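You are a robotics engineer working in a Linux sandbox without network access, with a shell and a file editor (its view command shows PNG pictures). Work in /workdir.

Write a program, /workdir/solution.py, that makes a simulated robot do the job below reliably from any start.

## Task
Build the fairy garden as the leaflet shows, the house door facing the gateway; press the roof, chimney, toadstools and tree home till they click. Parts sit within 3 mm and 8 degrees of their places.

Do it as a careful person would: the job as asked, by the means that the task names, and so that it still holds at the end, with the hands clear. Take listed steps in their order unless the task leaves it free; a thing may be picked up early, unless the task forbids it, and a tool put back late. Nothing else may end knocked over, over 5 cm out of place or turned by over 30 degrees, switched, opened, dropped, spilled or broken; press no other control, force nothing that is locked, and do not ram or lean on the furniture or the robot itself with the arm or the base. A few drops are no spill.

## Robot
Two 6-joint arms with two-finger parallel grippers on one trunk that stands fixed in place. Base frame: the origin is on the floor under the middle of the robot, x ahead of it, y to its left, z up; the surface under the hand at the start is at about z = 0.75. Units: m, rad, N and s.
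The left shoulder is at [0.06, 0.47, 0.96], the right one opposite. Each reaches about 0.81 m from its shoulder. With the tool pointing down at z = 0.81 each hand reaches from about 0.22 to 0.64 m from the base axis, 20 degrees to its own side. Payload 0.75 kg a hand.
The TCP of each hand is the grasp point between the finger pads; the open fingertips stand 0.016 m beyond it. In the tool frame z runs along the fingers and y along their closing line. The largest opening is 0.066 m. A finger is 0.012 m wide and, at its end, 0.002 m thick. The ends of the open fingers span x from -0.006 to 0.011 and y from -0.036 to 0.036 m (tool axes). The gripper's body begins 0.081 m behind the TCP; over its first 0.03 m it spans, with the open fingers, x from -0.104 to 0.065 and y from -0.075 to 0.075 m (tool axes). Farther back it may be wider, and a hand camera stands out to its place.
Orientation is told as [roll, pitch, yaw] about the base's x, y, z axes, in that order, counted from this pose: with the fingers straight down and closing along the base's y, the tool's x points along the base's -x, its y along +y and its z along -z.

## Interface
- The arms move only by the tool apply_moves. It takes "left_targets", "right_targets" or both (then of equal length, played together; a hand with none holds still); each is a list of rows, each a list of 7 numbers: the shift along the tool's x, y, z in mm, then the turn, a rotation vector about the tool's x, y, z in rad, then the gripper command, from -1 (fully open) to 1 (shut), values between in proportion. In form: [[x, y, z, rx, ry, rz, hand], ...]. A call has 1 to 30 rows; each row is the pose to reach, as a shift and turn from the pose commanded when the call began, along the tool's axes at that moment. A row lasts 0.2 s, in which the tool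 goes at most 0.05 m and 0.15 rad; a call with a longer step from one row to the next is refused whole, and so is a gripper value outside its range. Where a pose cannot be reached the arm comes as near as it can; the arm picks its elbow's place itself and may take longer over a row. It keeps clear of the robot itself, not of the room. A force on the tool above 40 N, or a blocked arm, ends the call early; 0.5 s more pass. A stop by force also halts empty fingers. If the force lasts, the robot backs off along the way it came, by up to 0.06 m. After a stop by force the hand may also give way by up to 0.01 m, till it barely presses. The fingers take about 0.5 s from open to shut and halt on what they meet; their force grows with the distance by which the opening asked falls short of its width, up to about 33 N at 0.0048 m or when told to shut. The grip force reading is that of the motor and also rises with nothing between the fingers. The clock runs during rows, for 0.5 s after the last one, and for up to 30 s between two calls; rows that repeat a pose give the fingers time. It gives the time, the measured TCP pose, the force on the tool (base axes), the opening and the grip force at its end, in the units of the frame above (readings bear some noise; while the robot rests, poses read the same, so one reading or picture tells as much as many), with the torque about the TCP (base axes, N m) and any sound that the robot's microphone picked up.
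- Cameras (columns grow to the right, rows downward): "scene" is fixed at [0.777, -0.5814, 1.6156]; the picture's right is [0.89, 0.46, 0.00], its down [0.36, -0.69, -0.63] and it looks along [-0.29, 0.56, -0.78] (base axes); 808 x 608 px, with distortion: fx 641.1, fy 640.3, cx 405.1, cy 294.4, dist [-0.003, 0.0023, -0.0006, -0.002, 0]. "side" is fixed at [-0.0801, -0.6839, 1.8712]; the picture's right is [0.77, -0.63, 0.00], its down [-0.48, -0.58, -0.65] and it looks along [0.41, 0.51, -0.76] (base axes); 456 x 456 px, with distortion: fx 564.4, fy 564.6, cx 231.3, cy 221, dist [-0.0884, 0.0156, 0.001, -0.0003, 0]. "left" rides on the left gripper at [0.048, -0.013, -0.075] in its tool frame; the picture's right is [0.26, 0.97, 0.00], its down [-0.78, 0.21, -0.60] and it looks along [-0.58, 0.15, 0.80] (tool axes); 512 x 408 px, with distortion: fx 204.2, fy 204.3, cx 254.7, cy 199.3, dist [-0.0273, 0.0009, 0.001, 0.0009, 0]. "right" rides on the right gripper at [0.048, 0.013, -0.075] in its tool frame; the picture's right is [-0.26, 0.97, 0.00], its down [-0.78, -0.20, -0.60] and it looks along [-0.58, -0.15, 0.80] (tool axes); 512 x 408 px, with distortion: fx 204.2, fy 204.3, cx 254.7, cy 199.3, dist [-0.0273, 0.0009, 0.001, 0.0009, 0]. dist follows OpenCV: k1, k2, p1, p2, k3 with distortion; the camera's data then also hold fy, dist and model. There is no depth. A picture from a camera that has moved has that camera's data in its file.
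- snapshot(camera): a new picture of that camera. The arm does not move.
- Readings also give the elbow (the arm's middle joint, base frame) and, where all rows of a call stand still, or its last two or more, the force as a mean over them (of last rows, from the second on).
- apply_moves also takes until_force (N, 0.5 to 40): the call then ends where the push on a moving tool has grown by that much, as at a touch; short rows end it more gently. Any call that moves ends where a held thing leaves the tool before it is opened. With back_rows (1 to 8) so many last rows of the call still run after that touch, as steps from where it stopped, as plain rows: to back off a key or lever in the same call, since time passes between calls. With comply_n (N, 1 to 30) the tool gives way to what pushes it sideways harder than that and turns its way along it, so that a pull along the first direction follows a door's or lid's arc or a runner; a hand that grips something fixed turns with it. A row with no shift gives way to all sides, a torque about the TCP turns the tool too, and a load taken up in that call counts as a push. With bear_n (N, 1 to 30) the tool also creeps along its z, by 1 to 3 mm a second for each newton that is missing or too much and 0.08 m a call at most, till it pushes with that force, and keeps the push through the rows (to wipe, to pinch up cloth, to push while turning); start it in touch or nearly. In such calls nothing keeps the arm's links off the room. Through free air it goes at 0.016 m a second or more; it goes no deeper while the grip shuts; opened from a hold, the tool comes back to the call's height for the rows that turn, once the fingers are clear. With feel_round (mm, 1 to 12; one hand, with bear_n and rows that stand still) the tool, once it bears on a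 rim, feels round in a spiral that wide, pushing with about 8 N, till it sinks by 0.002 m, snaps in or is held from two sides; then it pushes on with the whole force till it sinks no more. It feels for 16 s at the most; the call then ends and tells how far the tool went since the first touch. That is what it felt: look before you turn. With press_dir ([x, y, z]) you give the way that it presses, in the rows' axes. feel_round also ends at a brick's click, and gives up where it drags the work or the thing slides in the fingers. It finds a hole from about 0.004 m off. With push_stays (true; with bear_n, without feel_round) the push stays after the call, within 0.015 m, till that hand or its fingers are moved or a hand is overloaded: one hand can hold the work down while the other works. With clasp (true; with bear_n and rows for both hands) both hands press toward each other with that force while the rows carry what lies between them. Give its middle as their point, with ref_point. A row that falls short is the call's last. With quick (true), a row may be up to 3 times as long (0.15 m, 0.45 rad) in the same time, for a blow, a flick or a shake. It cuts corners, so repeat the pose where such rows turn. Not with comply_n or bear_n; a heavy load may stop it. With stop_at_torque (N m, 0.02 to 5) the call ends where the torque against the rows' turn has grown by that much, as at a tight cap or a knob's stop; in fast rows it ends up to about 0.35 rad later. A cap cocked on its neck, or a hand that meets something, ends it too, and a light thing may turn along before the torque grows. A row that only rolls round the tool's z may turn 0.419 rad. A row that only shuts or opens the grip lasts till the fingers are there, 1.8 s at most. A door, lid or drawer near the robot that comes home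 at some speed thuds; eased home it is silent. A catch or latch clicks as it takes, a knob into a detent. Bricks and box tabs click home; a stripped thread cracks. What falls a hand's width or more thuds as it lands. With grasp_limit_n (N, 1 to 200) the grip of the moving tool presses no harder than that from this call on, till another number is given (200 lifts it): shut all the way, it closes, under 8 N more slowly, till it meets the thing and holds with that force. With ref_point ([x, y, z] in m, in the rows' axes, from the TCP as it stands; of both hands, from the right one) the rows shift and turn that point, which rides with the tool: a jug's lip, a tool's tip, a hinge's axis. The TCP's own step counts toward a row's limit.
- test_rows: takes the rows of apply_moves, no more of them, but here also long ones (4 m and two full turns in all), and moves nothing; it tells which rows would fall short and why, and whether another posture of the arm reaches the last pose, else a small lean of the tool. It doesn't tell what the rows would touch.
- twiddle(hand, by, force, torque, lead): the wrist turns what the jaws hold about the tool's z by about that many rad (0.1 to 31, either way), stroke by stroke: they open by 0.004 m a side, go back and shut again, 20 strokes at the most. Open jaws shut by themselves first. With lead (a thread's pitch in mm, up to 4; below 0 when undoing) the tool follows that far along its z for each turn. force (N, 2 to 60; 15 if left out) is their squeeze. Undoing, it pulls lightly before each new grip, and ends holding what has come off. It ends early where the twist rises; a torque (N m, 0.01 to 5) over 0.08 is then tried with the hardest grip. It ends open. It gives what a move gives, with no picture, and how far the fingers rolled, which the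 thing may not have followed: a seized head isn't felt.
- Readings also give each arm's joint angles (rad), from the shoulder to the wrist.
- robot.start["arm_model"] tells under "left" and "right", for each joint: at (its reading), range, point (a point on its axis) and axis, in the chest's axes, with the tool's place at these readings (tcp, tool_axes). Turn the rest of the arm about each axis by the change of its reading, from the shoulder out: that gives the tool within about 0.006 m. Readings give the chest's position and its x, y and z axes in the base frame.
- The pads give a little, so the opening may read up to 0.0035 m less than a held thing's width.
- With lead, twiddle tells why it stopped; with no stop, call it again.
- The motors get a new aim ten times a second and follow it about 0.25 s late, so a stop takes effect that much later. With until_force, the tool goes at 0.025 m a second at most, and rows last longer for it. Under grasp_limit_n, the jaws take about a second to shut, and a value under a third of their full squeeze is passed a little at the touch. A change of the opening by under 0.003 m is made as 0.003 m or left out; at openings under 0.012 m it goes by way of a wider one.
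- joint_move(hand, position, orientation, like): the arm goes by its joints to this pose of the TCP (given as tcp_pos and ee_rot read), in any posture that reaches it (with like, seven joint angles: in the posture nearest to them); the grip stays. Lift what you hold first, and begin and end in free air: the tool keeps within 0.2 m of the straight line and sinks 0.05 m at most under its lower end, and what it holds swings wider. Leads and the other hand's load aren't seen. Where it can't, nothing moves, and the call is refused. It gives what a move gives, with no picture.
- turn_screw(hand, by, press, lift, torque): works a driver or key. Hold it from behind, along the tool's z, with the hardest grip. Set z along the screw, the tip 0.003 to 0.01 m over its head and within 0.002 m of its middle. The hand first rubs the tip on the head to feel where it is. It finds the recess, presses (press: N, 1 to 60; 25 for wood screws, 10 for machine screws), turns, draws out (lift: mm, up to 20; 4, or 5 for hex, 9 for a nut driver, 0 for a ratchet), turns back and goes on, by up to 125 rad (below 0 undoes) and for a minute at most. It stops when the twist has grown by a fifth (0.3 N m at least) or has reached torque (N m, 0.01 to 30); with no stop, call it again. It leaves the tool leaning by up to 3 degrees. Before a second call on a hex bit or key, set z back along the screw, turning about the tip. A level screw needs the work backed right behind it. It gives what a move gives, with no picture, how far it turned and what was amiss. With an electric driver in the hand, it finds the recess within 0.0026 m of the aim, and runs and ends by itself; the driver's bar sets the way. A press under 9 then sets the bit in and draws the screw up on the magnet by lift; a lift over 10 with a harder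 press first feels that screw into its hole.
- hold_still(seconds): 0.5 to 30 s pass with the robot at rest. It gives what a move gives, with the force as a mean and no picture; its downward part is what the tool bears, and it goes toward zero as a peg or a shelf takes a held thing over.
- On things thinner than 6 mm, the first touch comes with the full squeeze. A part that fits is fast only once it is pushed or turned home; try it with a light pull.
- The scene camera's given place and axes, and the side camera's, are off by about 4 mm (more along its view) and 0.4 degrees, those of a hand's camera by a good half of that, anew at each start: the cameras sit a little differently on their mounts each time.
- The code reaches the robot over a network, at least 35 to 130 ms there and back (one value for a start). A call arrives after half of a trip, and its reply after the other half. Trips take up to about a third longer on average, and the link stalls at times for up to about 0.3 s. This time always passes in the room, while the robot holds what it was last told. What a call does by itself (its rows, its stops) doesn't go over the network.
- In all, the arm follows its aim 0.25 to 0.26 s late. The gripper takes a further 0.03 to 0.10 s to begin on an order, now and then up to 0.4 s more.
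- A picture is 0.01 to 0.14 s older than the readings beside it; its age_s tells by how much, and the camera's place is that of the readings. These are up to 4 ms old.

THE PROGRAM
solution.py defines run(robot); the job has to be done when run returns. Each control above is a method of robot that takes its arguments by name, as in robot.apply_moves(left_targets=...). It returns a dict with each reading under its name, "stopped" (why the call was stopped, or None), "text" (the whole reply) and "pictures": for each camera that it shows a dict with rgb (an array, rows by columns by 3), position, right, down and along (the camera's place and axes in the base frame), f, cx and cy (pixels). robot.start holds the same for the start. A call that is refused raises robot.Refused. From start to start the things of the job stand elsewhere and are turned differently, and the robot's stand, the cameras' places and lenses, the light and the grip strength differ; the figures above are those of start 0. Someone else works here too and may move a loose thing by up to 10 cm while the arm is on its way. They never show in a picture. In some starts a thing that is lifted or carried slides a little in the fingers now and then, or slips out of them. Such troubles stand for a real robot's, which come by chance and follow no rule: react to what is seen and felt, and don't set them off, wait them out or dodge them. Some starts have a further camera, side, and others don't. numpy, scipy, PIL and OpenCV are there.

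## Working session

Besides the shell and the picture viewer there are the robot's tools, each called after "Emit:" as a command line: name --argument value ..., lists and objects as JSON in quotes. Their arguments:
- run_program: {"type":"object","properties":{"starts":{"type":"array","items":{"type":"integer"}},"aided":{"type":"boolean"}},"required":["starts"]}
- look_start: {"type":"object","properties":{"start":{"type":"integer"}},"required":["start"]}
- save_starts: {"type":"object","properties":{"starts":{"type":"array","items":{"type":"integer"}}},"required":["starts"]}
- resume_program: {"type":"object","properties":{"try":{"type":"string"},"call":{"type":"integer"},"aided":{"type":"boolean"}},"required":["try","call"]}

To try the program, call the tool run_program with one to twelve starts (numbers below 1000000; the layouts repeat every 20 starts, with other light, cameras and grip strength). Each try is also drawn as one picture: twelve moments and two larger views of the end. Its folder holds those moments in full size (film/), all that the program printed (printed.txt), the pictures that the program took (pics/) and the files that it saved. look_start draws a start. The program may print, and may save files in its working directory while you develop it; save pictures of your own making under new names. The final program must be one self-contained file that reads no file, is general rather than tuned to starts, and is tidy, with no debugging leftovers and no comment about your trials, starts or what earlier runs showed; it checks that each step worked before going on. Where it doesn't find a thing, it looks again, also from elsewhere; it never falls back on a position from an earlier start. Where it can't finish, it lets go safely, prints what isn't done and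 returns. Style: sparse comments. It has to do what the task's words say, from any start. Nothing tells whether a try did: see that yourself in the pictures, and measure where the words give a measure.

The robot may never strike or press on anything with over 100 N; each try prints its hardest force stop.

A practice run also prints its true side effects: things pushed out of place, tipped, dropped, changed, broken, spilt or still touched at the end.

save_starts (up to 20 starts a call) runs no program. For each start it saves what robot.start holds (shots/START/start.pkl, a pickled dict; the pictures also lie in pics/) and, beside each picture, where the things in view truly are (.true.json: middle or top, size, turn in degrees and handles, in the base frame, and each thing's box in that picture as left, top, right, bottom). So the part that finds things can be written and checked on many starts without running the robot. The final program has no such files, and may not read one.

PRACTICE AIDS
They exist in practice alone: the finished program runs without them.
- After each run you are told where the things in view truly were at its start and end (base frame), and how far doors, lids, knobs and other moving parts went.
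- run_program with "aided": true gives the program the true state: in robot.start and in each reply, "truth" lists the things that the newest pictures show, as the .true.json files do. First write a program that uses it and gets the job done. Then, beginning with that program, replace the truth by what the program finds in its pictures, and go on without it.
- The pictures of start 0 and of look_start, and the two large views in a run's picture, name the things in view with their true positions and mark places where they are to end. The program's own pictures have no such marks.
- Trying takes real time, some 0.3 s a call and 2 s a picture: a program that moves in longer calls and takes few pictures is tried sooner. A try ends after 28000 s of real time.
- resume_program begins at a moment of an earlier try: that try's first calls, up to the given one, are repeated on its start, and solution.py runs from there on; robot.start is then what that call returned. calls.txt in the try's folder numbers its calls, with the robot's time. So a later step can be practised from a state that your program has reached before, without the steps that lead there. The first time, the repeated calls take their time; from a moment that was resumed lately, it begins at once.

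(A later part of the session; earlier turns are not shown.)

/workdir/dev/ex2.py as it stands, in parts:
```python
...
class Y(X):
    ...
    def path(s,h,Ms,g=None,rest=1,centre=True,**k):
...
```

```bash
cd /workdir; cat src/j_build.py
```

```text
# ---------------------------------------------------------------- building

BAY = np.array([0.365, 0.02, TABLE])
SPOTS = box(np.arange(0.27, 0.62, 0.03), np.arange(-0.33, 0.42, 0.03), [TABLE])
EASY, PATIENCE = 5.0, 60
SEARCH = level(np.vstack([np.zeros((3, 2)), polygon(1.2, 4), polygon(2.2, 6, phase=0.5)]), 0) * MM


def lane_gap(points, start, end):
    """How near the points come to the level line from start to end."""
    way = (end - start)[:2]
    offsets = (points - start)[:, :2]
    return norm(offsets - np.outer(np.clip(offsets @ way / max(way @ way, 1e-9), 0, 1), way)).min()


class Builder(Scout):
    def __init__(self, robot):
        super().__init__(robot)
        self.moored, self.mishaps, self.queue = None, 0, list(self.arms.values())
        self.upset = self.uncovered = False

    # ------------------------------------------------------------ planning

    def spots(self, part, room, rest):
        """Poses in which the part could be laid down that way, on a few roomy spots."""
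        radii = np.maximum(part.shape.radius + np.array([-0.04, -0.025, -0.01, 0.01, 0.03, 0.05]), 0)
        rings = lathe(*product(radii, [0]), sides=16)
        taken = (room.sunk(SPOTS[:, None] + rings)[..., 2] > 0).reshape(len(SPOTS), len(radii), -1).mean(2)
        cost = taken @ (300, 300, 300, 100, 3, 2) + 3 * norm((SPOTS - BAY) * (1, 0.5, 0)) + norm(SPOTS - part.middle)
        for _ in range(7):
            spot = SPOTS[cost.argmin()]
            if cost.min() < 6:
                yield from yawed(spot, rest, np.pi / 8, part.kind.period(rest) or 0.1)
            cost[norm(SPOTS - spot) < 0.08] = np.inf

    def plan(self, part, goal, reserved=()):
        """The part's next move: to its goal or, if that is awkward, to a spot on the table from where it is easier."""
        kind, room = part.kind, self.room(part)

        def costs(pose):
            return {hand: grasp_costs(hand, kind, pose, room) for hand in HANDS}

        def best(taking, leaving):
            return cheapest(plain_move(hand, kind, taking[hand], leaving[hand]) for hand in HANDS)

        taking = costs(part.pose)
        leaving = {hand: np.where(kind.grasps[2] < 1.5, cost, np.inf) for hand, cost in costs(goal).items()}
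        move = best(taking, leaving)
        cost = np.inf if reserved else move.cost
        log("direct", part.name, move.hand, move.cost, *(f"{hand} {taking[hand].min():.1f} {leaving[hand].min():.1f}" for hand in HANDS))  # dev
        if cost > EASY:
            spots = list(self.spots(part, self.room(part, reserved=reserved), kind.rests[0]))
            if min(each.min() for each in taking.values()) > BLOCKED:
                wedged = cheapest(wedged_move(hand, kind, part.pose, taking[hand], room) for hand in HANDS)
                log("  wedged", wedged.hand, wedged.cost, gap(np.eye(4), wedged.slant) / MM, wedged.width, wedged.opening)  # dev
                if wedged.cost < min(each.min() for each in taking.values()):
                    cost, move, wedged.spots = 0, wedged, spots
            for pose in spots if cost else ():
                there = costs(pose)
                first = best(taking, there)
                total = first.cost + (0 if reserved else 2) + min(best(there, leaving).cost, BLOCKED / 2 if reserved else np.inf)
                if total < cost:
                    cost, move, first.spots = total, first, [pose]
            log("  via", move.hand, cost, move.cost, move.spots and move.spots[0][:3, 3] / MM)  # dev
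            for hands in (HANDS, HANDS[::-1]) if not reserved else ():
                if taking[hands[0]].min() + leaving[hands[1]].min() + 8 < cost:
                    passing = passing_move(hands, kind, taking[hands[0]], leaving[hands[1]], room)
                    log("  passing", hands[0], passing.cost, passing.meeting and passing.meeting[0][:3, 3] / MM)  # dev
                    if passing.cost + 7 < cost:
                        cost, move = passing.cost + 7, passing
        if reserved and not move.spots and move.cost < BLOCKED:
            raise Mishap(f"there is no room to lay the {part.name} down")
        return move

    def take(self, part, goal, reserved=()):
        """Finds the part, frees it if need be and picks it up; lays it down again if that is the plan."""
        if part.seat is None and not self.search(part):
            if part.last is not None:
                self.uncover(part.last, 0.35)
            raise Mishap(f"the {part.name} isn't to be seen")
        for rakes_left in (4, 3, 2, 1, 0):
            if part.base is None and not self.study(part):
                raise Mishap(f"the {part.name} isn't where it was")
            move = self.plan(part, goal, reserved)
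            if move.cost < BLOCKED or part.base or not rakes_left or not self.rake(part):
                break
        if move.cost > BLOCKED + 8 or reserved and not move.spots:
            self.uncover(part.middle, 0.15)
            raise Mishap(f"the {part.name} can't be gripped")
        self.pick(part, move)
        if move.spots:
            self.put(part, move.spots)
        elif move.meeting:
            self.hand_over(part, *move.meeting)

    # ------------------------------------------------------------ taking and leaving

    def hover(self, arm, tool, width):
        """Goes to a pose short of the tool's, with the fingers as wide as there is room for."""
        room, best = self.room(), (np.inf, None, None)
        self.tried.append(tool)
        for back, up, opening in product((BACK, 0.06), (0, 0.015, 0.035), (OPEN, (OPEN + width) / 2, width)):
            pose = shifted(backed(tool, back), up * Z)
            near = np.clip(room.sunk(place(pose, skin(opening)))[:, 2].max() + 10, 0, None)
            cost = strain(solve(arm.hand, pose)) + 0.3 * near + 30 * (back + up + OPEN - opening)
            best = min(best, (cost, pose, opening), key=lambda option: option[0])
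        if best[1] is None:
            raise Mishap("out of reach")
        if not self.held(self.other(arm)):
            self.park(self.other(arm))
        arm.open(best[2])
        self.travel(arm, solve(arm.hand, best[1]))

    def reach(self, arm, tool, opening):
        arm.fingers(opening)
        arm.go(backed(tool, 0.03), step=0.012, ease=(1,))
        arm.go(backed(tool, 0.012), step=0.009, learn=1)
        arm.approach(np.eye(4), tool, tool[:3, 2])

    def aim(self, arm, part, grasp, opening):
        """Hovers short of the grasp, corrects the arm by a look at the part and gives the part's pose."""
        self.hover(arm, part.pose @ grasp, opening)
        view = self.look(arm)
        fit = self.refit(part, [view], (4, 4, 3), np.multiply(self.freedom(part), 0.6))
        if fit.score < 0.45:
            if part.base is self.rack:
                if part.missed:
                    part.lose()
                self.lost = part.missed = not part.missed
            raise Mishap(f"the {part.name} has moved")
        seen = place(fit.pose, part.shape.middle)[0]
        shift, sight = part.middle - seen, seen - view.eye
        # the apparent size tells the height less well than the arm does, save for a roof that may stand on its block
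        trusted = shift[2] if part.kind is ROOF else np.clip(shift[2] / 2, -2.5 * MM, 2.5 * MM)
        arm.correct(frame(pos=shift - (shift[2] - trusted) * sight / sight[2]))
        log("  aim", fit.score, shift / MM)  # dev
        return shifted(fit.pose, shift)

    def rake(self, part):
        """Draws a part away from what it lies against with the shut fingertips, if they get at it."""
        cost, hand, tool, way = raking(part.shape, part.pose, self.room(part))
        log("rake", hand, cost, way, (place(tool, np.array([PAD, 0, TIP]))[0] - part.middle) / MM)  # dev
        if cost > BLOCKED + 8:
            return False
        arm, grasp = self.arms[hand], inverse(part.pose) @ tool
        self.reach(arm, self.aim(arm, part, grasp, 0) @ grasp, 0)
        arm.go(shifted(arm.pose, 0.02 * way), step=0.003, learn=0)
        arm.go(shifted(arm.pose, 0.03 * Z), step=0.01)
        part.settle(shifted(part.pose, 0.012 * way))
        return True

    def grip(self, part, move, pose):
        """Shuts the fingers on the part, which is at this pose."""
        arm, tool = self.arms[move.hand], pose @ move.grasp
        flat = part.corners[:, 2].max() < TABLE + 0.009
        self.reach(arm, shifted(tool @ move.slant, -1.5 * MM * flat * Z), move.opening)
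        arm.close_in(move.width)
        off = gap(np.eye(4), inverse(tool) @ arm.pose)
        arm.fingers(0)
        log("pick", part.name, arm.hand, "tilt", np.degrees(np.arccos(-tool[2, 2])), "off", off / MM, "width", arm.width / MM, move.width / MM)  # dev
        if abs(arm.width + 1.2 * MM - move.width) > 3.5 * MM:
            self.let_go(arm, move.opening)
            raise Mishap(f"the {part.name} isn't between the fingers")
        part.base, part.askew, part.trust = arm, False, 2
        part.seat = part.gripped = inverse(move.grasp @ twisted(np.eye(4), off * (1, 0, 1, 0, 1, 0)))

    def pick(self, part, move):
        arm, support = self.arms[move.hand], part.base
        self.grip(part, move, self.aim(arm, part, move.grasp @ move.slant, move.opening))
        taken = arm.pose
        arm.go(shifted(taken, 0.025 * Z), step=0.01)
        if support and not self.stays(support, arm):
            arm.go(taken, step=0.008)
            part.settle(support.pose @ RACKED[part.name], support)
            self.let_go(arm, move.opening)
            self.lost = True
            raise Mishap(f"the {part.name} sticks in the rack")

    def hand_over(self, part, pose, move):
        giver, taker = part.base, self.arms[move.hand]
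        self.travel(giver, solve(giver.hand, pose @ inverse(part.seat)))
        self.measure_grip(part, [self.look(giver)])
        if norm(gap(pose, part.pose)[3:]) > 0.25:
            raise Mishap(f"the {part.name} has turned in the fingers")
        self.hover(taker, part.pose @ move.grasp, move.opening)
        fit = self.refit(part, [self.look(taker)], (4, 4, 4), (2, 2, 2))
        log("  meet", fit.score, fit.count, gap(part.pose, fit.pose) / MM)  # dev
        if fit.score < 0.45:
            raise Mishap(f"the {part.name} has slipped in the fingers")
        self.grip(part, move, fit.pose)
        self.let_go(giver, opening_for(giver.width + 2 * MM))
        self.park(giver)

    def stays(self, support, arm):
        fit = self.refit(support, [self.look(arm)], (4, 4, 1.5), (0.3, 0.3, 1))
        log("  stays", fit.score, fit.count, fit.surprise, gap(support.pose, fit.pose) / MM)  # dev
        return fit.score > 0.35 or fit.count < 60

    def let_go(self, arm, opening):
        arm.relax()
        arm.fingers(opening)
        arm.go(backed(arm.pose, BACK), step=0.012)

    def berth(self, part, poses, turns=None):
        """The pose among these, or their like, in which the held part is best left; and the cost of that."""
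        poses = np.reshape(poses, (-1, 1, 4, 4)) @ part.kind.turns[:turns if part.kind.even else 1]
        tools = shifted(poses, 2 * MM * Z) @ inverse(part.seat)
        costs = tool_costs(part.base.hand, tools, opening_for(part.base.width), self.room())
        return poses.reshape(-1, 4, 4)[costs.argmin()], costs.min()

    def put(self, part, spots=None):
        """Lays the held part down in one of these poses, else wherever there is room, else just as it hangs."""
        arm, room = part.base, self.room()
        hanging = resting(part.shape, DOWN @ part.seat[:3, :3])
        for poses in (spots or [], *(list(self.spots(part, room, rest)) for rest in (part.kind.rests[0], hanging))):
            pose, cost = self.berth(part, poses) if poses else (None, np.inf)
            if cost < BLOCKED + 8:
                break
        if cost == np.inf:
            raise Mishap(f"there is no room to lay the {part.name} down")
        self.park(self.other(arm))
        self.travel(arm, solve(arm.hand, shifted(pose, 0.025 * Z) @ inverse(part.seat)))
        arm.go(shifted(pose, 0.008 * Z) @ inverse(part.seat), step=0.01, learn=1)
        arm.approach(part.seat, shifted(pose, -0.003 * Z))
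        log("put", part.name, gap(pose, part.pose) / MM, arm.force)  # dev
        part.settle(grounded(part.shape, part.pose))
        self.let_go(arm, opening_for(arm.width + 2 * MM))

    # ------------------------------------------------------------ the saucer

    def mind_saucer(self):
        """Sees to it that the saucer is known and stands where both hands reach all of it."""
        for _ in range(4):
            if self.lost:
                self.empty_hands()
                self.survey()
            elif self.astray:
                self.circle_saucer()
            if self.moored is not None and norm((self.saucer.middle - self.moored)[:2]) < 0.025:
                return
            self.empty_hands()
            self.fetch_saucer()
        raise Mishap("the saucer can't be brought within reach")

    def uncover(self, spot, reach):
        """Once, pulls the saucer away from a spot within this reach, as a part may have rolled under its rim there."""
        way = (spot - self.saucer.middle) * (1, 1, 0)
        if 0.11 < norm(way) < reach and self.moored is not None and not self.uncovered:
            self.uncovered = True
            self.fetch_saucer([self.saucer.middle + 0.12 * unit(way)])

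    def fetch_saucer(self, shunned=()):
        """Pulls the saucer by its rim toward the bay, if that is worth it, after clearing its way."""
        for part in (self.named[name] for name, *_ in STEPS):
            if part.seat is None and not part.sought:
                self.search(part)
        start, best = self.saucer.pose[:3, 3], (np.inf, None, None)
        around = [thing for thing in self.known(self.saucer) if thing.base is None]
        outlines = [np.vstack([np.linspace(hull, np.roll(hull, 1, 0), 8).reshape(-1, 3) for hull in
                               [thing.corners[ConvexHull(thing.corners[:, :2]).vertices]]]) for thing in around]
        for spot in [start, *(BAY + shifts(0.075, 0.015) + 0.07 * X)]:
            blocking = [thing for thing, outline in zip(around, outlines)
                        if lane_gap(outline, start, spot) < min(0.146, lane_gap(outline, start, start) - 0.002)]
            cost = (norm((spot - BAY) / 0.03) ** 2 + 3 * (spot is not start)
                    + sum(50 if thing.kind in (None, BLOCK) else 1.5 for thing in blocking)
                    + sum(max(0, 170 - norm((spot - point)[:2]) / MM) for point in shunned))
            best = min(best, (cost, spot, blocking), key=lambda option: option[0])
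        _, spot, blocking = best
        log("bay", start / MM, spot / MM, best[0], [thing.name for thing in blocking])  # dev
        if spot is not start:
            end = shifted(self.saucer.pose, spot - start)
            lane = [np.vstack([centre + lathe((0.145, 0.03)) for centre in (start, spot)])]
            for part in blocking:
                self.take(part, end @ frame(pos=0.03 * Z), lane)
< truncated lines 277-284 >
...(-PAD, 0, 0.002 - TIP)))
        tools, room = np.array([start @ grasps, end @ grasps]), self.room(self.saucer)
        costs = np.array([tool_costs(hand, tools, 0.022, room).sum(0) + 1.5 * tilt ** 2 for hand in HANDS])
        if costs.min() == np.inf:
            raise Mishap("the saucer is out of reach")
        hand, best = np.unravel_index(costs.argmin(), costs.shape)
        arm, grasp = self.arms[HANDS[hand]], grasps[best]
        self.hover(arm, start @ grasp, 0.022)
        self.locate(arm)
        self.reach(arm, start @ grasp, 0.022)
        arm.close_in(0.006)
        arm.fingers(0)
        log("rim", arm.hand, costs.min(), arm.width / MM, gap(start @ grasp, arm.pose) / MM)  # dev
        try:
            for _ in range(2 if 2 * MM < arm.width < 10 * MM else 0):
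                pull = np.clip(norm(gap(arm.pose, end @ grasp)[:2]) / MM, 0, 10)
                arm.go(end @ grasp, step=0.015, learn=0, forces=np.outer((0.5, 1), pull * way))
                log("  dragged", gap(end @ grasp, arm.pose) / MM, arm.force, arm.width / MM)  # dev
                if norm(gap(end @ grasp, arm.pose)[:2]) < 0.015:
                    break
        finally:
            self.saucer.settle(shifted(start, gap(start @ grasp, arm.pose)[:3] * (1, 1, 0)))
            self.astray = True
            self.let_go(arm, 0.022)

    # ------------------------------------------------------------ fitting a part

    def measure_grip(self, part, views):
        """Finds how the part sits in the fingers; gives its doubt that is left, and whether it has turned."""
        arm, part.seat = part.base, part.gripped
        axes, slack, turned = arm.pose[:3, :3], ((2, 0.7, 2), (0.7, 1.2 if part.kind.steady else 3, 0.7)), False
        if part.kind is HOUSE:
            angle = self.door_turn(part, part.pose, views) or 0
            if abs(angle) > 0.08:
                part.gripped, turned = part.seat @ frame(about(Z, angle)), True
            part.seat, up = part.gripped, part.pose[:3, 2]
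            axes, slack = np.c_[np.cross(axes[:, 1], up), axes[:, 1], up], (slack[0], (0.7, 1.2, 3))
        fit = self.refit(part, views[:1], *slack, axes)
        turned |= bool((fit.score < 0.65 or fit.surprise > 4) and self.regain(part, views))
        if part.kind in STALKS and part.ends < 0.3 and self.tell_ends(part, views):
            part.gripped, turned = part.seat, True
        return part.doubt(*slack, axes), turned

    def sight(self, part, base, seat, cameras):
        """Measures where the held part is, and gives the true pose of its seat on the base."""
        arm, goal, views = part.base, base.pose @ seat, self.locate(*cameras)
        doubt, turned = self.measure_grip(part, views)
        found = self.triangulate(views, {part: doubt})
        pose, score = found[part]
        log("  in hand", round(score, 2), gap(part.pose, pose) @ np.kron(np.eye(2), arm.pose[:3, :3]) / MM, gap(base.pose, found[base][0])[:3] / MM)  # dev
        if score < (0.62 if part.kind.upright else 0.45):
            part.trust = 0
            raise Mishap(f"the {part.name} has slipped in the fingers")
        part.settle(pose, arm)
        if np.any(np.abs(gap(part.gripped, part.seat)) > np.repeat((3.5 * MM, 0.07), 3)):
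            part.gripped = part.seat
        if turned and (norm(gap(part.pose, goal)[3:]) > 0.3 or self.berth(part, goal, 1)[1] > BLOCKED + 10):
            part.trust -= 1
            raise Mishap(f"the {part.name} has turned in the fingers")
        return found[base][0] @ seat

    def enter(self, part, base, seat, depth, cameras):
        """Tries gently for the hole, a little farther aside after each miss; gives how far the part is from home."""
        arm = part.base
        goal = self.sight(part, base, seat, cameras)
        for aside in SEARCH:
            def over(height):
                return shifted(goal, aside + (depth + height * MM) * Z)

            for height in (22, 14):
                arm.go(over(height) @ inverse(part.seat), step=0.006, learn=1)
            arm.approach(part.seat, over(7))
            goal = self.sight(part, base, seat, cameras)
            off = gap(over(7), part.pose)
            if norm(off[:2]) > 3.5 * MM or norm(off[3:]) > 0.05 or off[2] < -4 * MM:
                log("  again", off / MM)  # dev
                continue
            arm.approach(part.seat, over(1))
            log("  at", aside[:2] / MM, gap(over(0), part.pose) / MM, report(self, part))  # dev
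            for steer in (0.4, 0, 0):
                arm.creep(part.seat, over(0), -Z, STEP, steer)
            left = gap(goal, part.pose)[2]
            log("  in", gap(goal, part.pose) / MM, arm.force)  # dev
            if left < depth - 3 * MM or arm.clicks > 0:
                return left
            arm.go(shifted(arm.pose, 0.012 * Z), step=0.006)
        part.trust = 0
        raise Mishap(f"the {part.name} doesn't go in")

    def insert(self, part, base, seat, depth):
        arm, watcher = part.base, self.other(part.base)
        goal, cost = self.berth(part, base.pose @ seat)
        if part.trust < 1 or cost > BLOCKED + 8:
            return self.put(part)
        seat, entry = inverse(base.pose) @ goal, shifted(goal, depth * Z)
        self.park(watcher)
        self.travel(arm, solve(arm.hand, shifted(entry, 0.018 * Z) @ inverse(part.seat)))
        points = place(entry, lathe((0.008, 0.003), (0.008, 0.012), (0.02, 0.003), sides=6))
        bearing = heading(points.mean(0) - arm.camera(arm.q)[:3, 3])
        cameras = [arm, watcher][:1 + self.vantage(watcher, points, 0.15, crosswise(bearing), [part, base])]
        arm.clicks = 0
        left = self.enter(part, base, seat, depth, cameras)
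        part.settle(base.pose @ seat, base)
        part.checked, part.pressed = False, 0
        self.push(arm, part, range(8, 28, 3) if part.clicks else [4], max(left, 0) + 3 * MM, opening_for(arm.width + 2 * MM))
        self.check(part, cameras)

    def push(self, arm, part, forces, most, opening):
        """Presses the part down, lets go, and notes whether it has clicked."""
        try:
            with suppress(Slip):
                arm.press(forces, most)
            self.let_go(arm, opening)
        finally:
            part.clicked = arm.clicks > 0

    def inspect(self, part, views):
        """The fitted part's true pose, and how well it shows there."""
        pose, score = self.triangulate(views, {part: part.doubt((1, 1, 2), (1.5, 1.5, 3))})[part]
        if part.kind is HOUSE:
            angle = self.door_turn(part, pose, views)
            pose, score = (pose, 0) if angle is None else (pose @ frame(about(Z, angle * (abs(angle) > 0.08))), score)
        log("  left", part.clicked, round(score, 2), gap(part.pose, pose) / MM, report(self, part))  # dev
        return pose, score

    def sits(self, part, views):
        """Whether the views show the part in its place, and its pose in them."""
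        proud = 2.5 * MM if part.pressed > 1 and not part.clicked else 8 * MM
        skew = 0.05 if part.kind is HOUSE else 0.1
        limits = (3.5 * MM, proud, 0.15, np.inf) if part.clicks else (2.5 * MM, 2.5 * MM, 0.09, skew)
        pose, score = self.inspect(part, views)
        shift, turning = place(pose, part.shape.middle)[0] - part.middle, gap(part.pose, pose)[3:]
        errors = norm(shift[:2]), shift[2], norm(turning[:2]), abs(turning[2]) * (not part.kind.round)
        return score > 0.55 and np.all(np.less(errors, limits)), pose

    def watch(self, points, distance, bearing, without):
        """Brings the cameras to two sides of the points; gives the arms that got there."""
        cameras = []
        for arm in self.arms.values():
            dislike = crosswise(bearing) if cameras else sloping(0.75, bearing)
            cameras += [arm] * self.vantage(arm, points, distance, dislike, without)
        return cameras

    def check(self, part, cameras=()):
        """Makes sure that the part sits in its place, by more looks if need be; if not, it counts as loose again."""
        for aside in (0, -0.6, 0.7):
            if aside or not cameras:
                cameras = self.watch(part.corners[::3], 0.15, heading(part.middle - SHOULDER["left"]) + aside, [part])
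            part.checked, pose = self.sits(part, self.locate(*cameras))
            if part.checked:
                return
        if not any(thing.base is part for thing in self.things):
            part.settle(pose)
            part.clicked, part.askew = False, True
        elif part.kind is HOUSE:
            self.twist(self.named["roof"], gap(pose, part.pose)[5])
        raise Mishap(f"the {part.name} doesn't sit right")

    def twist(self, roof, angle):
        """Turns the house in its socket by the roof."""
        room, slanting = self.room(roof), 30 * (1 + ROOF.grasps[0][..., 2, 2])
        move = cheapest(plain_move(hand, ROOF, grasp_costs(hand, ROOF, roof.pose, room), slanting) for hand in HANDS)
        log("twist", np.degrees(angle), move.hand, move.cost)  # dev
        if abs(angle) > 0.04 and move.cost < BLOCKED and roof.home:
            arm = self.arms[move.hand]
            self.hover(arm, roof.pose @ move.grasp, move.opening)
            self.locate(arm)
            self.reach(arm, roof.pose @ move.grasp, move.opening)
            arm.close_in(move.width)
            arm.fingers(0)
            arm.go(roof.pose @ frame(about(Z, angle)) @ inverse(roof.pose) @ arm.pose, learn=0)
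            self.let_go(arm, move.opening)

    def press_home(self, part):
        """Presses on the part's top with both fingertips."""
        corners, room = part.shape.corners, self.room(part)
        top = place(part.pose, corners[norm(corners[:, :2]) > 2.8 * MM, 2].max() * Z)[0]
        tools = pointing(top, *np.array(list(product(np.arange(24) * np.pi / 12, (-0.2, 0, 0.2)))).T) @ frame(pos=(-PAD, 0, -TIP))
        costs = np.array([tool_costs(hand, tools, 0.012, room) + 20 * (1 + tools[:, 2, 2]) for hand in HANDS])
        if costs.min() > BLOCKED:
            raise Mishap(f"the {part.name} can't be pressed")
        hand, best = np.unravel_index(costs.argmin(), costs.shape)
        arm = self.arms[HANDS[hand]]
        self.hover(arm, tools[best], 0.007)
        seen = place(self.inspect(part, self.locate(arm))[0] @ inverse(part.pose), top)[0]
        self.reach(arm, shifted(tools[best], seen - top - MM * Z), 0.007)
        arm.clicks, part.checked, part.pressed = 0, False, part.pressed + 1
        self.push(arm, part, range(8, 29, 4), 8 * MM, 0.007)
        self.check(part, [arm])

    def install(self, part, base, seat, depth):
        for _ in range(7):
            self.mind_saucer()
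            if isinstance(part.base, Arm):
                self.insert(part, base, seat, depth)
            elif part.base is not base:
                self.empty_hands()
                self.take(part, base.pose @ seat)
            elif not part.checked:
                self.check(part)
            elif not part.home:
                self.press_home(part)
            else:
                return
        raise Mishap(f"the {part.name} can't be brought home")

    def review(self):
        """Looks the whole garden over; a part that doesn't show in its place has to be checked again.

        If something has been heard to pop out, all that clicks has to be pressed again from its top."""
        self.empty_hands()
        self.mind_saucer()
        capped = [thing.base for thing in self.things if thing.checked and thing.base.kind in STALKS]
        doubted = [thing for thing in self.things if thing.checked and thing not in capped]
        for aside in (0.5, -0.5, 0):
            if doubted:
                bearing = heading(self.saucer.middle - SHOULDER["left"]) + aside
                views = self.locate(*self.watch(np.array([part.middle for part in doubted]), 0.2, bearing, doubted))
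                doubted = [part for part in doubted if not self.sits(part, views)[0]]
        log("doubted", [part.name for part in doubted])  # dev
        for part in doubted:
            part.checked = False
        fast = [thing for thing in self.things if thing.clicked]
        if sum(arm.all_clicks for arm in self.arms.values()) < len(fast):
            for part in set(fast) - {thing.base for thing in fast}:
                part.clicked, part.pressed = False, 0

    def empty_hands(self):
        for arm in self.arms.values():
            for part in self.held(arm):
                self.put(part)

    def recover(self):
        """Brings both hands clear after a mishap; they take turns at going first, as one may be in the other's way."""
        self.queue.reverse()
        for arm in self.queue:
            arm.relax()
            for part in self.held(arm) if arm.width < 2 * MM else ():
                part.lose()
            if norm(arm.joints - PARKED[arm.hand]) > 0.2:
                if not self.held(arm):
                    arm.fingers(opening_for(arm.width))
                with suppress(Short):
                    arm.follow(arm.between(arm.joints, raised(arm.hand, arm.joints, 0.03), 0.4))
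        for arm in self.queue:
            self.park(arm)

    def persist(self, tries, action, *arguments):
        for _ in range(tries):
            try:
                if self.upset:
                    self.recover()
                self.upset = False
                action(*arguments)
                return True
            except (Mishap, ValueError, cv2.error) as mishap:
                log("MISHAP", mishap if isinstance(mishap, Mishap) else "ERROR " + traceback.format_exc())  # dev
                self.upset, self.mishaps = True, self.mishaps + 1
                self.lost |= "force" in str(mishap) or "blocked" in str(mishap)
        return False

    def begin(self):
        for arm in self.arms.values():
            arm.swing(forward(arm.hand, PARKED[arm.hand]))

    def undone(self):
        return [name for name, *_ in STEPS if not self.named[name].home]

    def build(self):
        for attempt in range(3 * self.persist(5, self.mind_saucer)):
            for name, _, base, seat, depth, _ in STEPS:
                if name in self.undone() and base not in self.undone() and self.mishaps < PATIENCE:
                    checkpoint(self, name)  # dev
                    self.persist(8, self.install, self.named[name], self.named[base], seat, depth * MM)
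            if attempt < 2:
                checkpoint(self, "review")  # dev
                self.persist(3, self.review)
            if not self.undone():
                return

    def end(self):
        self.persist(3, self.empty_hands)
        for arm in self.arms.values():
            self.persist(3, self.park, arm)


def run(robot):
    cv2.setNumThreads(1)
    builder = Builder(robot)
    try:
        builder.persist(3, builder.begin)
        builder.build()
    finally:
        builder.end()
    undone = builder.undone()
    print("Not done: " + ", ".join(undone) if undone else "The garden is built.")
```

```bash
cd /workdir; python - <<'E'
import cv2,numpy as np,glob,os
d='runs/041_start199/pics/'
fs=sorted(glob.glob(d+'*.png'),key=lambda f:int(os.path.basename(f).split('_')[0]))
sel=[f for f in fs if 905<=int(os.path.basename(f).split('_')[0])<=985]
print([os.path.basename(f) for f in sel])
t=[]
for f in sel[:16]:
    im=cv2.resize(cv2.imread(f),(410,326)); cv2.putText(im,os.path.basename(f),(5,20),0,0.6,(255,255,0),2); t.append(im)
while len(t)%4: t.append(0*t[0])
cv2.imwrite('v/a.png',np.vstack([np.hstack(t[i:i+4]) for i in range(0,len(t),4)]))
fs=sorted(glob.glob('runs/041_start194/pics/*.png'),key=lambda f:int(os.path.basename(f).split('_')[0]))
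cv2.imwrite('v/b.png',np.hstack([cv2.imread(f) for f in fs[-2:]]))
E
cat dev/rp.py; cat src/d_kit.py | grep -n -i -B2 -A12 "gateway\|RACK" | head -220
```

```text
['908_left.png', '909_right.png', '913_left.png', '925_left.png', '929_left.png', '930_right.png', '935_left.png', '936_right.png', '946_left.png', '947_right.png', '950_left.png', '964_left.png', '968_left.png', '969_right.png', '974_left.png', '975_right.png']
# offline replay from a checkpoint with the recorded replies: rp(run,n) -> Builder
from job import *
class Replay:
    class Refused(Exception): pass
    def __init__(s,run,n):
        s.start,s.all=load(run); s.run=run; s.base=n; s.log=[]; s.truth=None; s.last=s.start
        s.names=[x for x in pics(run) if x[:3]!='000']; s.k=sum(c['name']=='snapshot' for c in s.all[:n]); G['n']=s.k; s.stop=None
    def __getattr__(s,name):
        def call(**k):
            i=s.base+len(s.log); c=s.all[i]
            if c['name']!=name or i==s.stop: raise StopIteration(f'diverged at {i}: {name} vs {c["name"]}')
            s.log.append(c); r=dict(c['r']); s.truth=r.get('truth') or s.truth
            if name=='snapshot': r['pictures']={k['camera']:picture(s.run,s.names[s.k])}; s.k+=1
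            return r
        return call
def rp(run,n,stop=None):
    R=G['R']=Replay(run,n); R.stop=stop; src.checkpoint=lambda *a:None
    return restore(run,n) if n else Builder(R)
85-
86-
87:def gateway_shape():
88-    return Shape([box((-33.7, 33.7), (-3.9, 3.9), (58.8, 72)), peg(2.4, 8.3, (-25, 0)), peg(2.4, 8.3, (25, 0)),
89-                  *(box((x - 3.9, x + 3.9), (-3.5, 3.5), (8.3, 58.8)) for x in (-25, 25))])
90-
91-
92-def pinch(height, width, bites, yaw=0.0, side=0.0, tilts=range(-180, 180, 5)):
93-    """Grasps that close level across an upright part: tool pose, width, bite."""
94-    centre = frame(about(Z, np.radians(yaw)), np.array([0, side, height]) * MM)
95-    return [(centre @ pointing(np.zeros(3), 0, np.radians(tilt)) @ frame(pos=(-PAD, 0, bite * MM - TIP)), width * MM, bite)
96-            for tilt, bite in product(tilts, bites)]
97-
98-
99-def edgewise(height, width):
--
184-
185-
186:def rack_shape(*standing):
187-    holes = [marks(polygon(radius, 12, (x, -45)), 20, DARK) for x, radius in ((-95, 2.9), (-45, 3.8), (5, 3.8), (75, 3.8))]
188-    return Shape([box((-115, 115), (-85, 85), (0, 20)), *(piece / MM for piece in standing)], holes)
189-
190-
191-SAUCER = saucer_shape()
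192-ROUND_STONE = stone(polygon(12, 24), GREY, 0, pinch(13, 24, (2, 4)) + outstretched(10, 24), 24)
193-SQUARE_STONE = stone(polygon(15.5, 4, phase=np.pi / 4), BLUE, 0, pinch(13, 22, (2, 4)) + outstretched(11, 22), 4)
194-THREE_STONE = stone(polygon(16.4, 3, phase=np.pi / 2), ROSE, 0,
195-                    pinch(13, 24.6, (2, 4), 0, 4.1) + pinch(13, 24.6, (2, 4), 180, 4.1), 3)
196-HOUSE = Kind(house_shape(), [CREAM, WHITE, TEAL, BEIGE], [0], steep_rather(pinch(40, 47, (6,)), 32), 36, even=False)
197-ROOF = Kind(Shape([peg(3.4, 7), lathe((28.7, 7), (29, 15.6), (8, 36.7), sides=28)], [marks(polygon(3, 12), 36.7, DARK)]),
198-            [RED], [0, 15], pinch(11.5, 58, (4, 6)))
--
216-FENCE = Kind(fence_shape(), [WHITE], [90],
217-             pinch(27, 5.6, (5, 8)) + edgewise(22, 48.6) + lengthwise(7.5, 35.3, 1, (-20, 0, 20)), 2)
218:GATEWAY = Kind(gateway_shape(), [BROWN], [90, -90],
219-               pinch(65, 7.8, (5, 8)) + edgewise(36, 57.8) + lengthwise(58.8, 72, 2, range(-40, 41, 20)), 2, even=False)
220-BLOCK = Kind(Shape([box((-20, 20), (-20, 20), (0, 16))], [marks(polygon(3.8, 12), 16, DARK)]), [WOOD], [0], turns=4)
221-# under the roof, the block's corners reach as far out as the roof's rim
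222-PEDESTAL = Shape([box((-20, 20), (-20, 20), (0, 16))], solids=[box((-24.5, 24.5), (-24.5, 24.5), [24])])
223-LEAFLET = Shape([np.vstack([box((0, 135), (-210, 210), [0]), box([135], (-210, 210), [265])])],
224-                solids=[box((x, 200), (-215, 215), [2 * x + 40]) for x in range(-5, 135, 15)])
225:# where the fences and the gateway stand in the rack
226:RACKED = {name: frame(about(Z, -np.pi / 2), np.array([x, 40, 12]) * MM)
227:          for name, x in (("fence 1", -85), ("fence 2", -40), ("fence 3", 5), ("gateway", 50))}
228:RACK = rack_shape()
229-
230-
231-def seat(x, y, z, yaw=0.0):
232-    return frame(about(Z, yaw), np.array([x, y, z]) * MM)
233-
234-
235-def socket(name, yaw=0.0):
236-    return seat(*SOCKETS[name].mean(0), LAWN - 9, yaw)
237-
238-
239-# the leaflet's steps: name, kind, what it sits on, its place there, how deep it goes in (mm), whether it clicks
240-STEPS = [("round stone", ROUND_STONE, "saucer", socket("round stone"), 9, False),
--
251-         ("tree", TREE, "saucer", seat(*PEG_HOLES["tree"], LAWN - 8.5), 8.5, True),
252-         *((f"fence {k + 1}", FENCE, "saucer", spot @ seat(0, 0, LAWN - 7.5), 7.5, False) for k, spot in enumerate(FENCE_PLACES)),
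253:         ("gateway", GATEWAY, "saucer", GATE_PLACE @ seat(0, 0, LAWN - 8.3), 8.3, False)]
```

View /workdir/v/a.png

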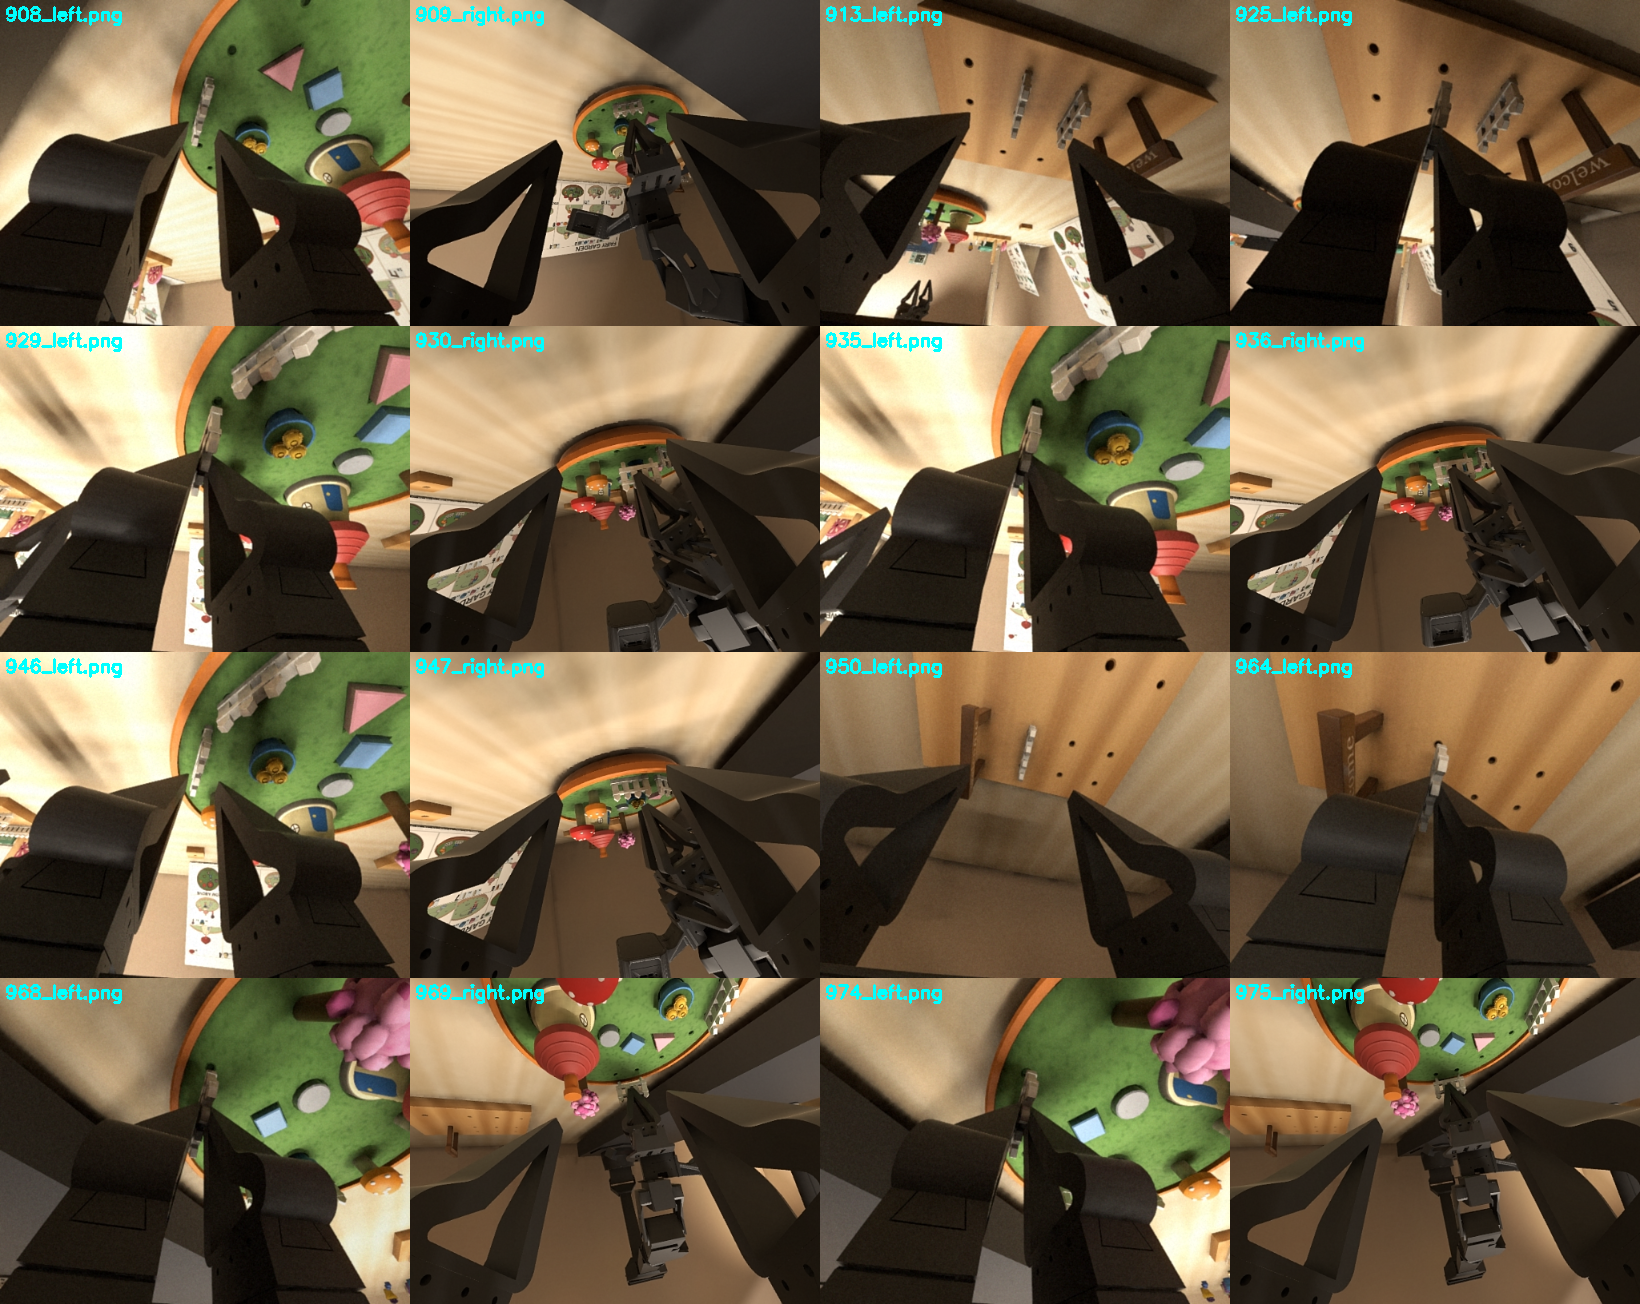

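View /workdir/v/b.png

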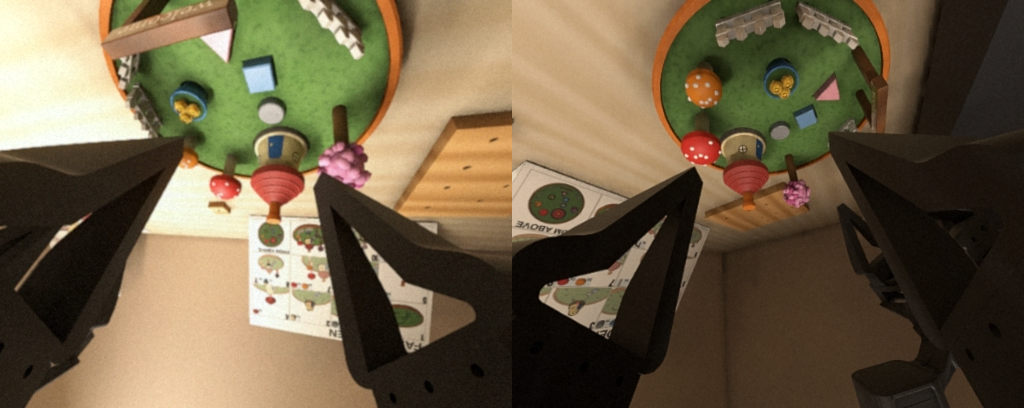

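```bash
cd /workdir; python - <<'E'
import cv2,numpy as np,glob,os
d='runs/041_start199/pics/'
fs=sorted(glob.glob(d+'*.png'),key=lambda f:int(os.path.basename(f).split('_')[0]))
sel=[f for f in fs if 985<=int(os.path.basename(f).split('_')[0])]
print([os.path.basename(f)[:-4] for f in sel][:60], len(sel))
t=[]
for f in sel[:20]:
    im=cv2.resize(cv2.imread(f),(380,303)); cv2.putText(im,os.path.basename(f),(5,20),0,0.6,(255,255,0),2); t.append(im)
while len(t)%4: t.append(0*t[0])
cv2.imwrite('v/a.png',np.vstack([np.hstack(t[i:i+4]) for i in range(0,len(t),4)]))
E
cat runs/041_start199/pics/1020*.json 2>/dev/null | head -50; ls runs/041_start199/pics | tail -4; cat dev/job.py; cat dev/src.py
```

```text
['986_left', '987_right', '990_left', '1003_left', '1012_left', '1014_left', '1016_left', '1018_left', '1020_left', '1022_left', '1024_left', '1026_left', '1029_left', '1031_left', '1033_left', '1035_left', '1037_left', '1039_left', '1041_left', '1043_left', '1046_left', '1053_left', '1055_left', '1057_left', '1059_left', '1061_left', '1068_left', '1070_left', '1072_left', '1075_left', '1077_left', '1084_left', '1086_left', '1088_left', '1090_left', '1093_left', '1114_left', '1116_left', '1118_left', '1120_left', '1122_left', '1129_left', '1131_left', '1134_left', '1136_left', '1138_left', '1145_left', '1147_left', '1149_left', '1151_left', '1154_left', '1162_left', '1163_right', '1166_left', '1168_left', '1170_left', '1172_left', '1174_left', '1195_left', '1197_left'] 155
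{"position": [0.6679, 0.3938, 0.8961], "right": [0.061, 0.9793, -0.1929], "down": [0.247, 0.1724, 0.9536], "along": [0.9671, -0.1058, -0.2313], "f": 204.2, "cx": 254.7, "cy": 199.3, "fy": 204.3, "dist": [-0.0273, 0.0009, 0.001, 0.0009, 0], "model": "radial", "age_s": 0.037}987_right.json
987_right.png
990_left.json
990_left.png
from rec import *
import src,traceback,copy,resource
G={'n':0,'fits':[],'views':{},'R':None,'f':None}
def fmt(a):
    if isinstance(a,np.ndarray): return '['+' '.join(f'{v:.1f}' for v in a.ravel())+']'
    return f'{a:.2f}' if isinstance(a,(float,np.floating)) else str(a).replace('np.float64','').replace('np.float32','')
def log(*a):
    R=G['R']
    print(f"{R.base+len(R.log):4d} p{G['n']:<3d}" if R else '',*map(fmt,a),file=G['f'] or sys.stdout,flush=True)
def looked(view): G['n']+=1; view.number=G['n']
def fitted(thing,views,start,fit):
    G['fits'].append((thing.name,[(getattr(v,'number',0),v.pose.copy()) for v in views],start.copy(),fit.pose,fit.score,fit.count,fit.surprise))
def report(B,part):
    R=G['R']
    if not R or not R.truth: return ''
    s=[t for t in R.truth if t['name']=='garden saucer']; c=[t for t in R.truth if t['name']==TRUE.get(part.name,'fence panel' if 'fence' in part.name else None)]
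    if not s or not c: return ''
    mine=place(inverse(B.saucer.pose),part.middle)[0]; S=tpose(s[0])
    t=min(c,key=lambda t:norm(place(inverse(S),np.array(t['centre']))[0]-mine))
    return f"| true-est {fmt((place(inverse(S),np.array(t['centre']))[0]-mine)*1000)} yaw {(t['yaw']-s[0]['yaw']+180)%360-180:.0f} tilt {t['tilt']} z {(t['foot_top_z'][0]-TABLE)*1000:.1f}"
class P(pickle.Pickler):
    def persistent_id(s,o):
        if o is G['R']: return 'R'
        return NAMES.get(id(o))
class U(pickle.Unpickler):
    def persistent_load(s,k): return G['R'] if k=='R' else eval(k,vars(src))
NAMES={}
for k,v in vars(src).items():
    if isinstance(v,(Kind,Shape)): NAMES[id(v)]=k
    if isinstance(v,Kind): NAMES[id(v.shape)]=k+'.shape'
def checkpoint(B,name):
    R=G['R']; n=R.base+len(R.log); log('=====',name,'clock',R.last.get('clock'),'cpu',round(time.process_time())); P(open(f'state_{n}.pkl','wb')).dump(B)
def restore(run,n):
    B=U(open(f'/workdir/runs/{run}/state_{n}.pkl','rb')).load()
    for k,v in dict(lost=False,upset=False,uncovered=False,moored=B.saucer.middle,mishaps=0,queue=list(B.arms.values())).items(): B.__dict__.setdefault(k,v)
    B.__dict__.setdefault('overview',[]); B.__dict__.setdefault('tried',[])
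    for t in B.things:
        for k,v in dict(askew=False,sought=False,trust=2,ends=0.0,pressed=0,last=None,missed=False,checked=t.name in B.__dict__.get('done',()),clicks=any(s[0]==t.name and s[-1] for s in STEPS)).items(): t.__dict__.setdefault(k,v)
    for a in B.arms.values(): a.__dict__.setdefault('clicks',0); a.__dict__.setdefault('all_clicks',sum(t.clicked for t in B.things)/2)
    for v in B.overview: v.__dict__.setdefault('blind',np.zeros(v.image.shape[:2],bool))
    return B
for k in ('log','looked','fitted','report','checkpoint'): setattr(src,k,globals()[k])
class Rec2(Rec):
    def __getattr__(s,name):
        def call(**k):
            if name!='snapshot' and s.last.get('clock',0)>G.get('cap',2100): raise TimeoutError('cap')
            r=getattr(s.r,name)(**k)
            if 'clock' in r: s.last=strip(r)
            s.learn(r); s.log.append(dict(name=name,k=k,r=strip(r)))
            if r.get('stopped'): log('STOP',r['stopped'])
            for key in r:
                if key not in s.keys and not any(w in key for w in ('truth','joints allow','taken','mean force','stopped in','stops so far')): log('   #',key,r[key])
            return r
        return call
def judge(T):
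    """differences of the true end state from the plan"""
    if not T: return ''
    S=tpose([t for t in T if t['name']=='garden saucer'][0]); yaw=np.degrees(heading(S[:3,0])); bad=[]; P={'saucer':np.eye(4)}
    H=[.779,.779,.779,.798,.837,.861,.799,.79,.83,.811,.79,.817,.79,.79,.79,.808]
    for (n,k,b,seat,*_),h in zip(STEPS,H):
        P[n]=P[b]@seat; c=[t for t in T if t['name']==TRUE.get(n,'fence panel' if 'fence' in n else None)]
        if not c: bad.append(n+'?') if n!='tree' else 0; continue
        d=lambda t:place(inverse(S),np.array(t['centre']))[0][:2]-P[n][:2,3]
        t=min(c,key=lambda t:norm(d(t))); dy=(t['yaw']-yaw+180)%360-180
        if norm(d(t))>(0.0065 if 'three' in n else 0.003) or abs(t['centre'][2]-h)>0.0015 or t['tilt']>4 or n=='house' and not -7<=dy<=7.5 or n=='gateway' and abs(dy)>8: bad.append(f"{n} {(d(t)/MM).round()} dz {(t['centre'][2]-h)/MM:.0f} tilt {t['tilt']} yaw {dy:.0f}")
    return 'OK' if not bad else 'BAD '+'; '.join(bad)
def main(robot,body,resume=None):
    cv2.setNumThreads(1); R=G['R']=Rec2(robot); G['f']=open('dev.txt','w')
    try:
        if resume:
            R.base=resume[1]; B=restore(*resume)
            for a in B.arms.values(): a.note(robot.start)
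        else: B=Builder(R)
        body(B)
    except Exception: log('CRASH',traceback.format_exc()); print(traceback.format_exc()[-300:])
    finally:
        try: R.snapshot(camera='scene'); log('JUDGE',judge(R.truth),'| undone',B.undone())
        except Exception: log('nojudge',traceback.format_exc()[-200:])
        log('END clock',R.last.get('clock'),'cpu',round(time.process_time()),'MB',resource.getrusage(0).ru_maxrss//1024); R.dump(); pickle.dump(G['fits'],open('fits.pkl','wb'))
import glob,sys,pickle,os,time
def source(upto='z'): return ''.join(open(f).read() for f in sorted(glob.glob('/workdir/src/[a-z]_*.py')) if os.path.basename(f)[0]<=upto)
for _f in sorted(glob.glob('/workdir/src/[a-z]_*.py')): exec(compile(open(_f).read(),_f,'exec'))
np.set_printoptions(precision=2,suppress=True,linewidth=200)
def load(n): return pickle.load(open(f'/workdir/runs/{n}/log.pkl','rb'))
def save(n,im,k=1):
    im=np.clip(im,0,255).astype(np.uint8)
    if k!=1: im=cv2.resize(im,None,fx=k,fy=k,interpolation=cv2.INTER_CUBIC)
    cv2.imwrite(f'/workdir/v/{n}.png',im[...,::-1])
def grid(ims,n):
    ims=list(ims)
    while len(ims)%n: ims.append(ims[0]*0)
    return np.vstack([np.hstack(ims[i:i+n]) for i in range(0,len(ims),n)])
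def overlay(view,items,size=400,half=None,at=None,text='',others=(),flip=True,gain=True,dots=True):
    out=[view.outline(s,p,others,s.detail)[0] for s,p in items]; A=np.vstack(out) if out else np.zeros((0,2))
    if at is None: at=(A.min(0)+A.max(0))/2 if len(A) else np.array(view.image.shape[1::-1])/2
    if half is None: half=max(16,np.abs(A-at).max()*1.25) if len(A) else 250
    k=size/(2*half)*(-1 if flip else 1); M=np.array([[k,0,size/2-k*at[0]],[0,k,size/2-k*at[1]]])
    im=cv2.warpAffine(view.image,M,(size,size),flags=cv2.INTER_CUBIC)
    if gain: im=np.clip(im/np.percentile(im,99).clip(20),0,1)**0.8*255
    im=np.ascontiguousarray(np.clip(im,0,255).astype(np.uint8))
    for P,c in zip(out,[(0,255,255),(255,0,255),(255,255,0),(0,0,255)]*9):
        for p in (P@M[:,:2].T+M[:,2])*dots: cv2.circle(im,(int(p[0]*16),int(p[1]*16)),14,c,-1,16,4)
    cv2.putText(im,text,(3,13),0,0.42,(0,0,0),3,16); cv2.putText(im,text,(3,13),0,0.42,(255,255,255),1,16)
    return im
def read_pose(r,h): return frame(Rotation.from_euler('xyz',r[h+'_ee_rot']).as_matrix()@DOWN,r[h+'_tcp_pos'])
import json
def picture(run,name):
    p=json.load(open(f'/workdir/runs/{run}/pics/{name}.json')); p['rgb']=cv2.imread(f'/workdir/runs/{run}/pics/{name}.png')[...,::-1]; return p
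def pics(run): return sorted((os.path.basename(f)[:-4] for f in glob.glob(f'/workdir/runs/{run}/pics/*.png')),key=lambda n:int(n.split('_')[0]))
def shot(run,n): return picture(run,[k for k in pics(run) if k[:3]!='000'][n-1])
def plot(sets,xr,yr,title='',size=250,step=(5,5)):
    im=np.full((size,size,3),255,np.uint8); f=lambda x,y:(int((x-xr[0])/(xr[1]-xr[0])*size),int(size-(y-yr[0])/(yr[1]-yr[0])*size))
    for x in np.arange(np.ceil(xr[0]/step[0])*step[0],xr[1],step[0]): cv2.line(im,f(x,yr[0]),f(x,yr[1]),(120,)*3 if abs(x)<1e-9 else (220,)*3)
    for y in np.arange(np.ceil(yr[0]/step[1])*step[1],yr[1],step[1]): cv2.line(im,f(xr[0],y),f(xr[1],y),(120,)*3 if abs(y)<1e-9 else (220,)*3)
    for (xs,ys),c in zip(sets,[(220,0,0),(0,150,0),(0,0,255),(200,0,200),(0,0,0)]*3):
        for x,y in zip(xs,ys): cv2.circle(im,f(x,y),2,c,-1,16)
    cv2.putText(im,title,(3,13),0,0.42,(0,0,0),1,16); cv2.rectangle(im,(0,0),(size-1,size-1),(0,0,0)); return im
```

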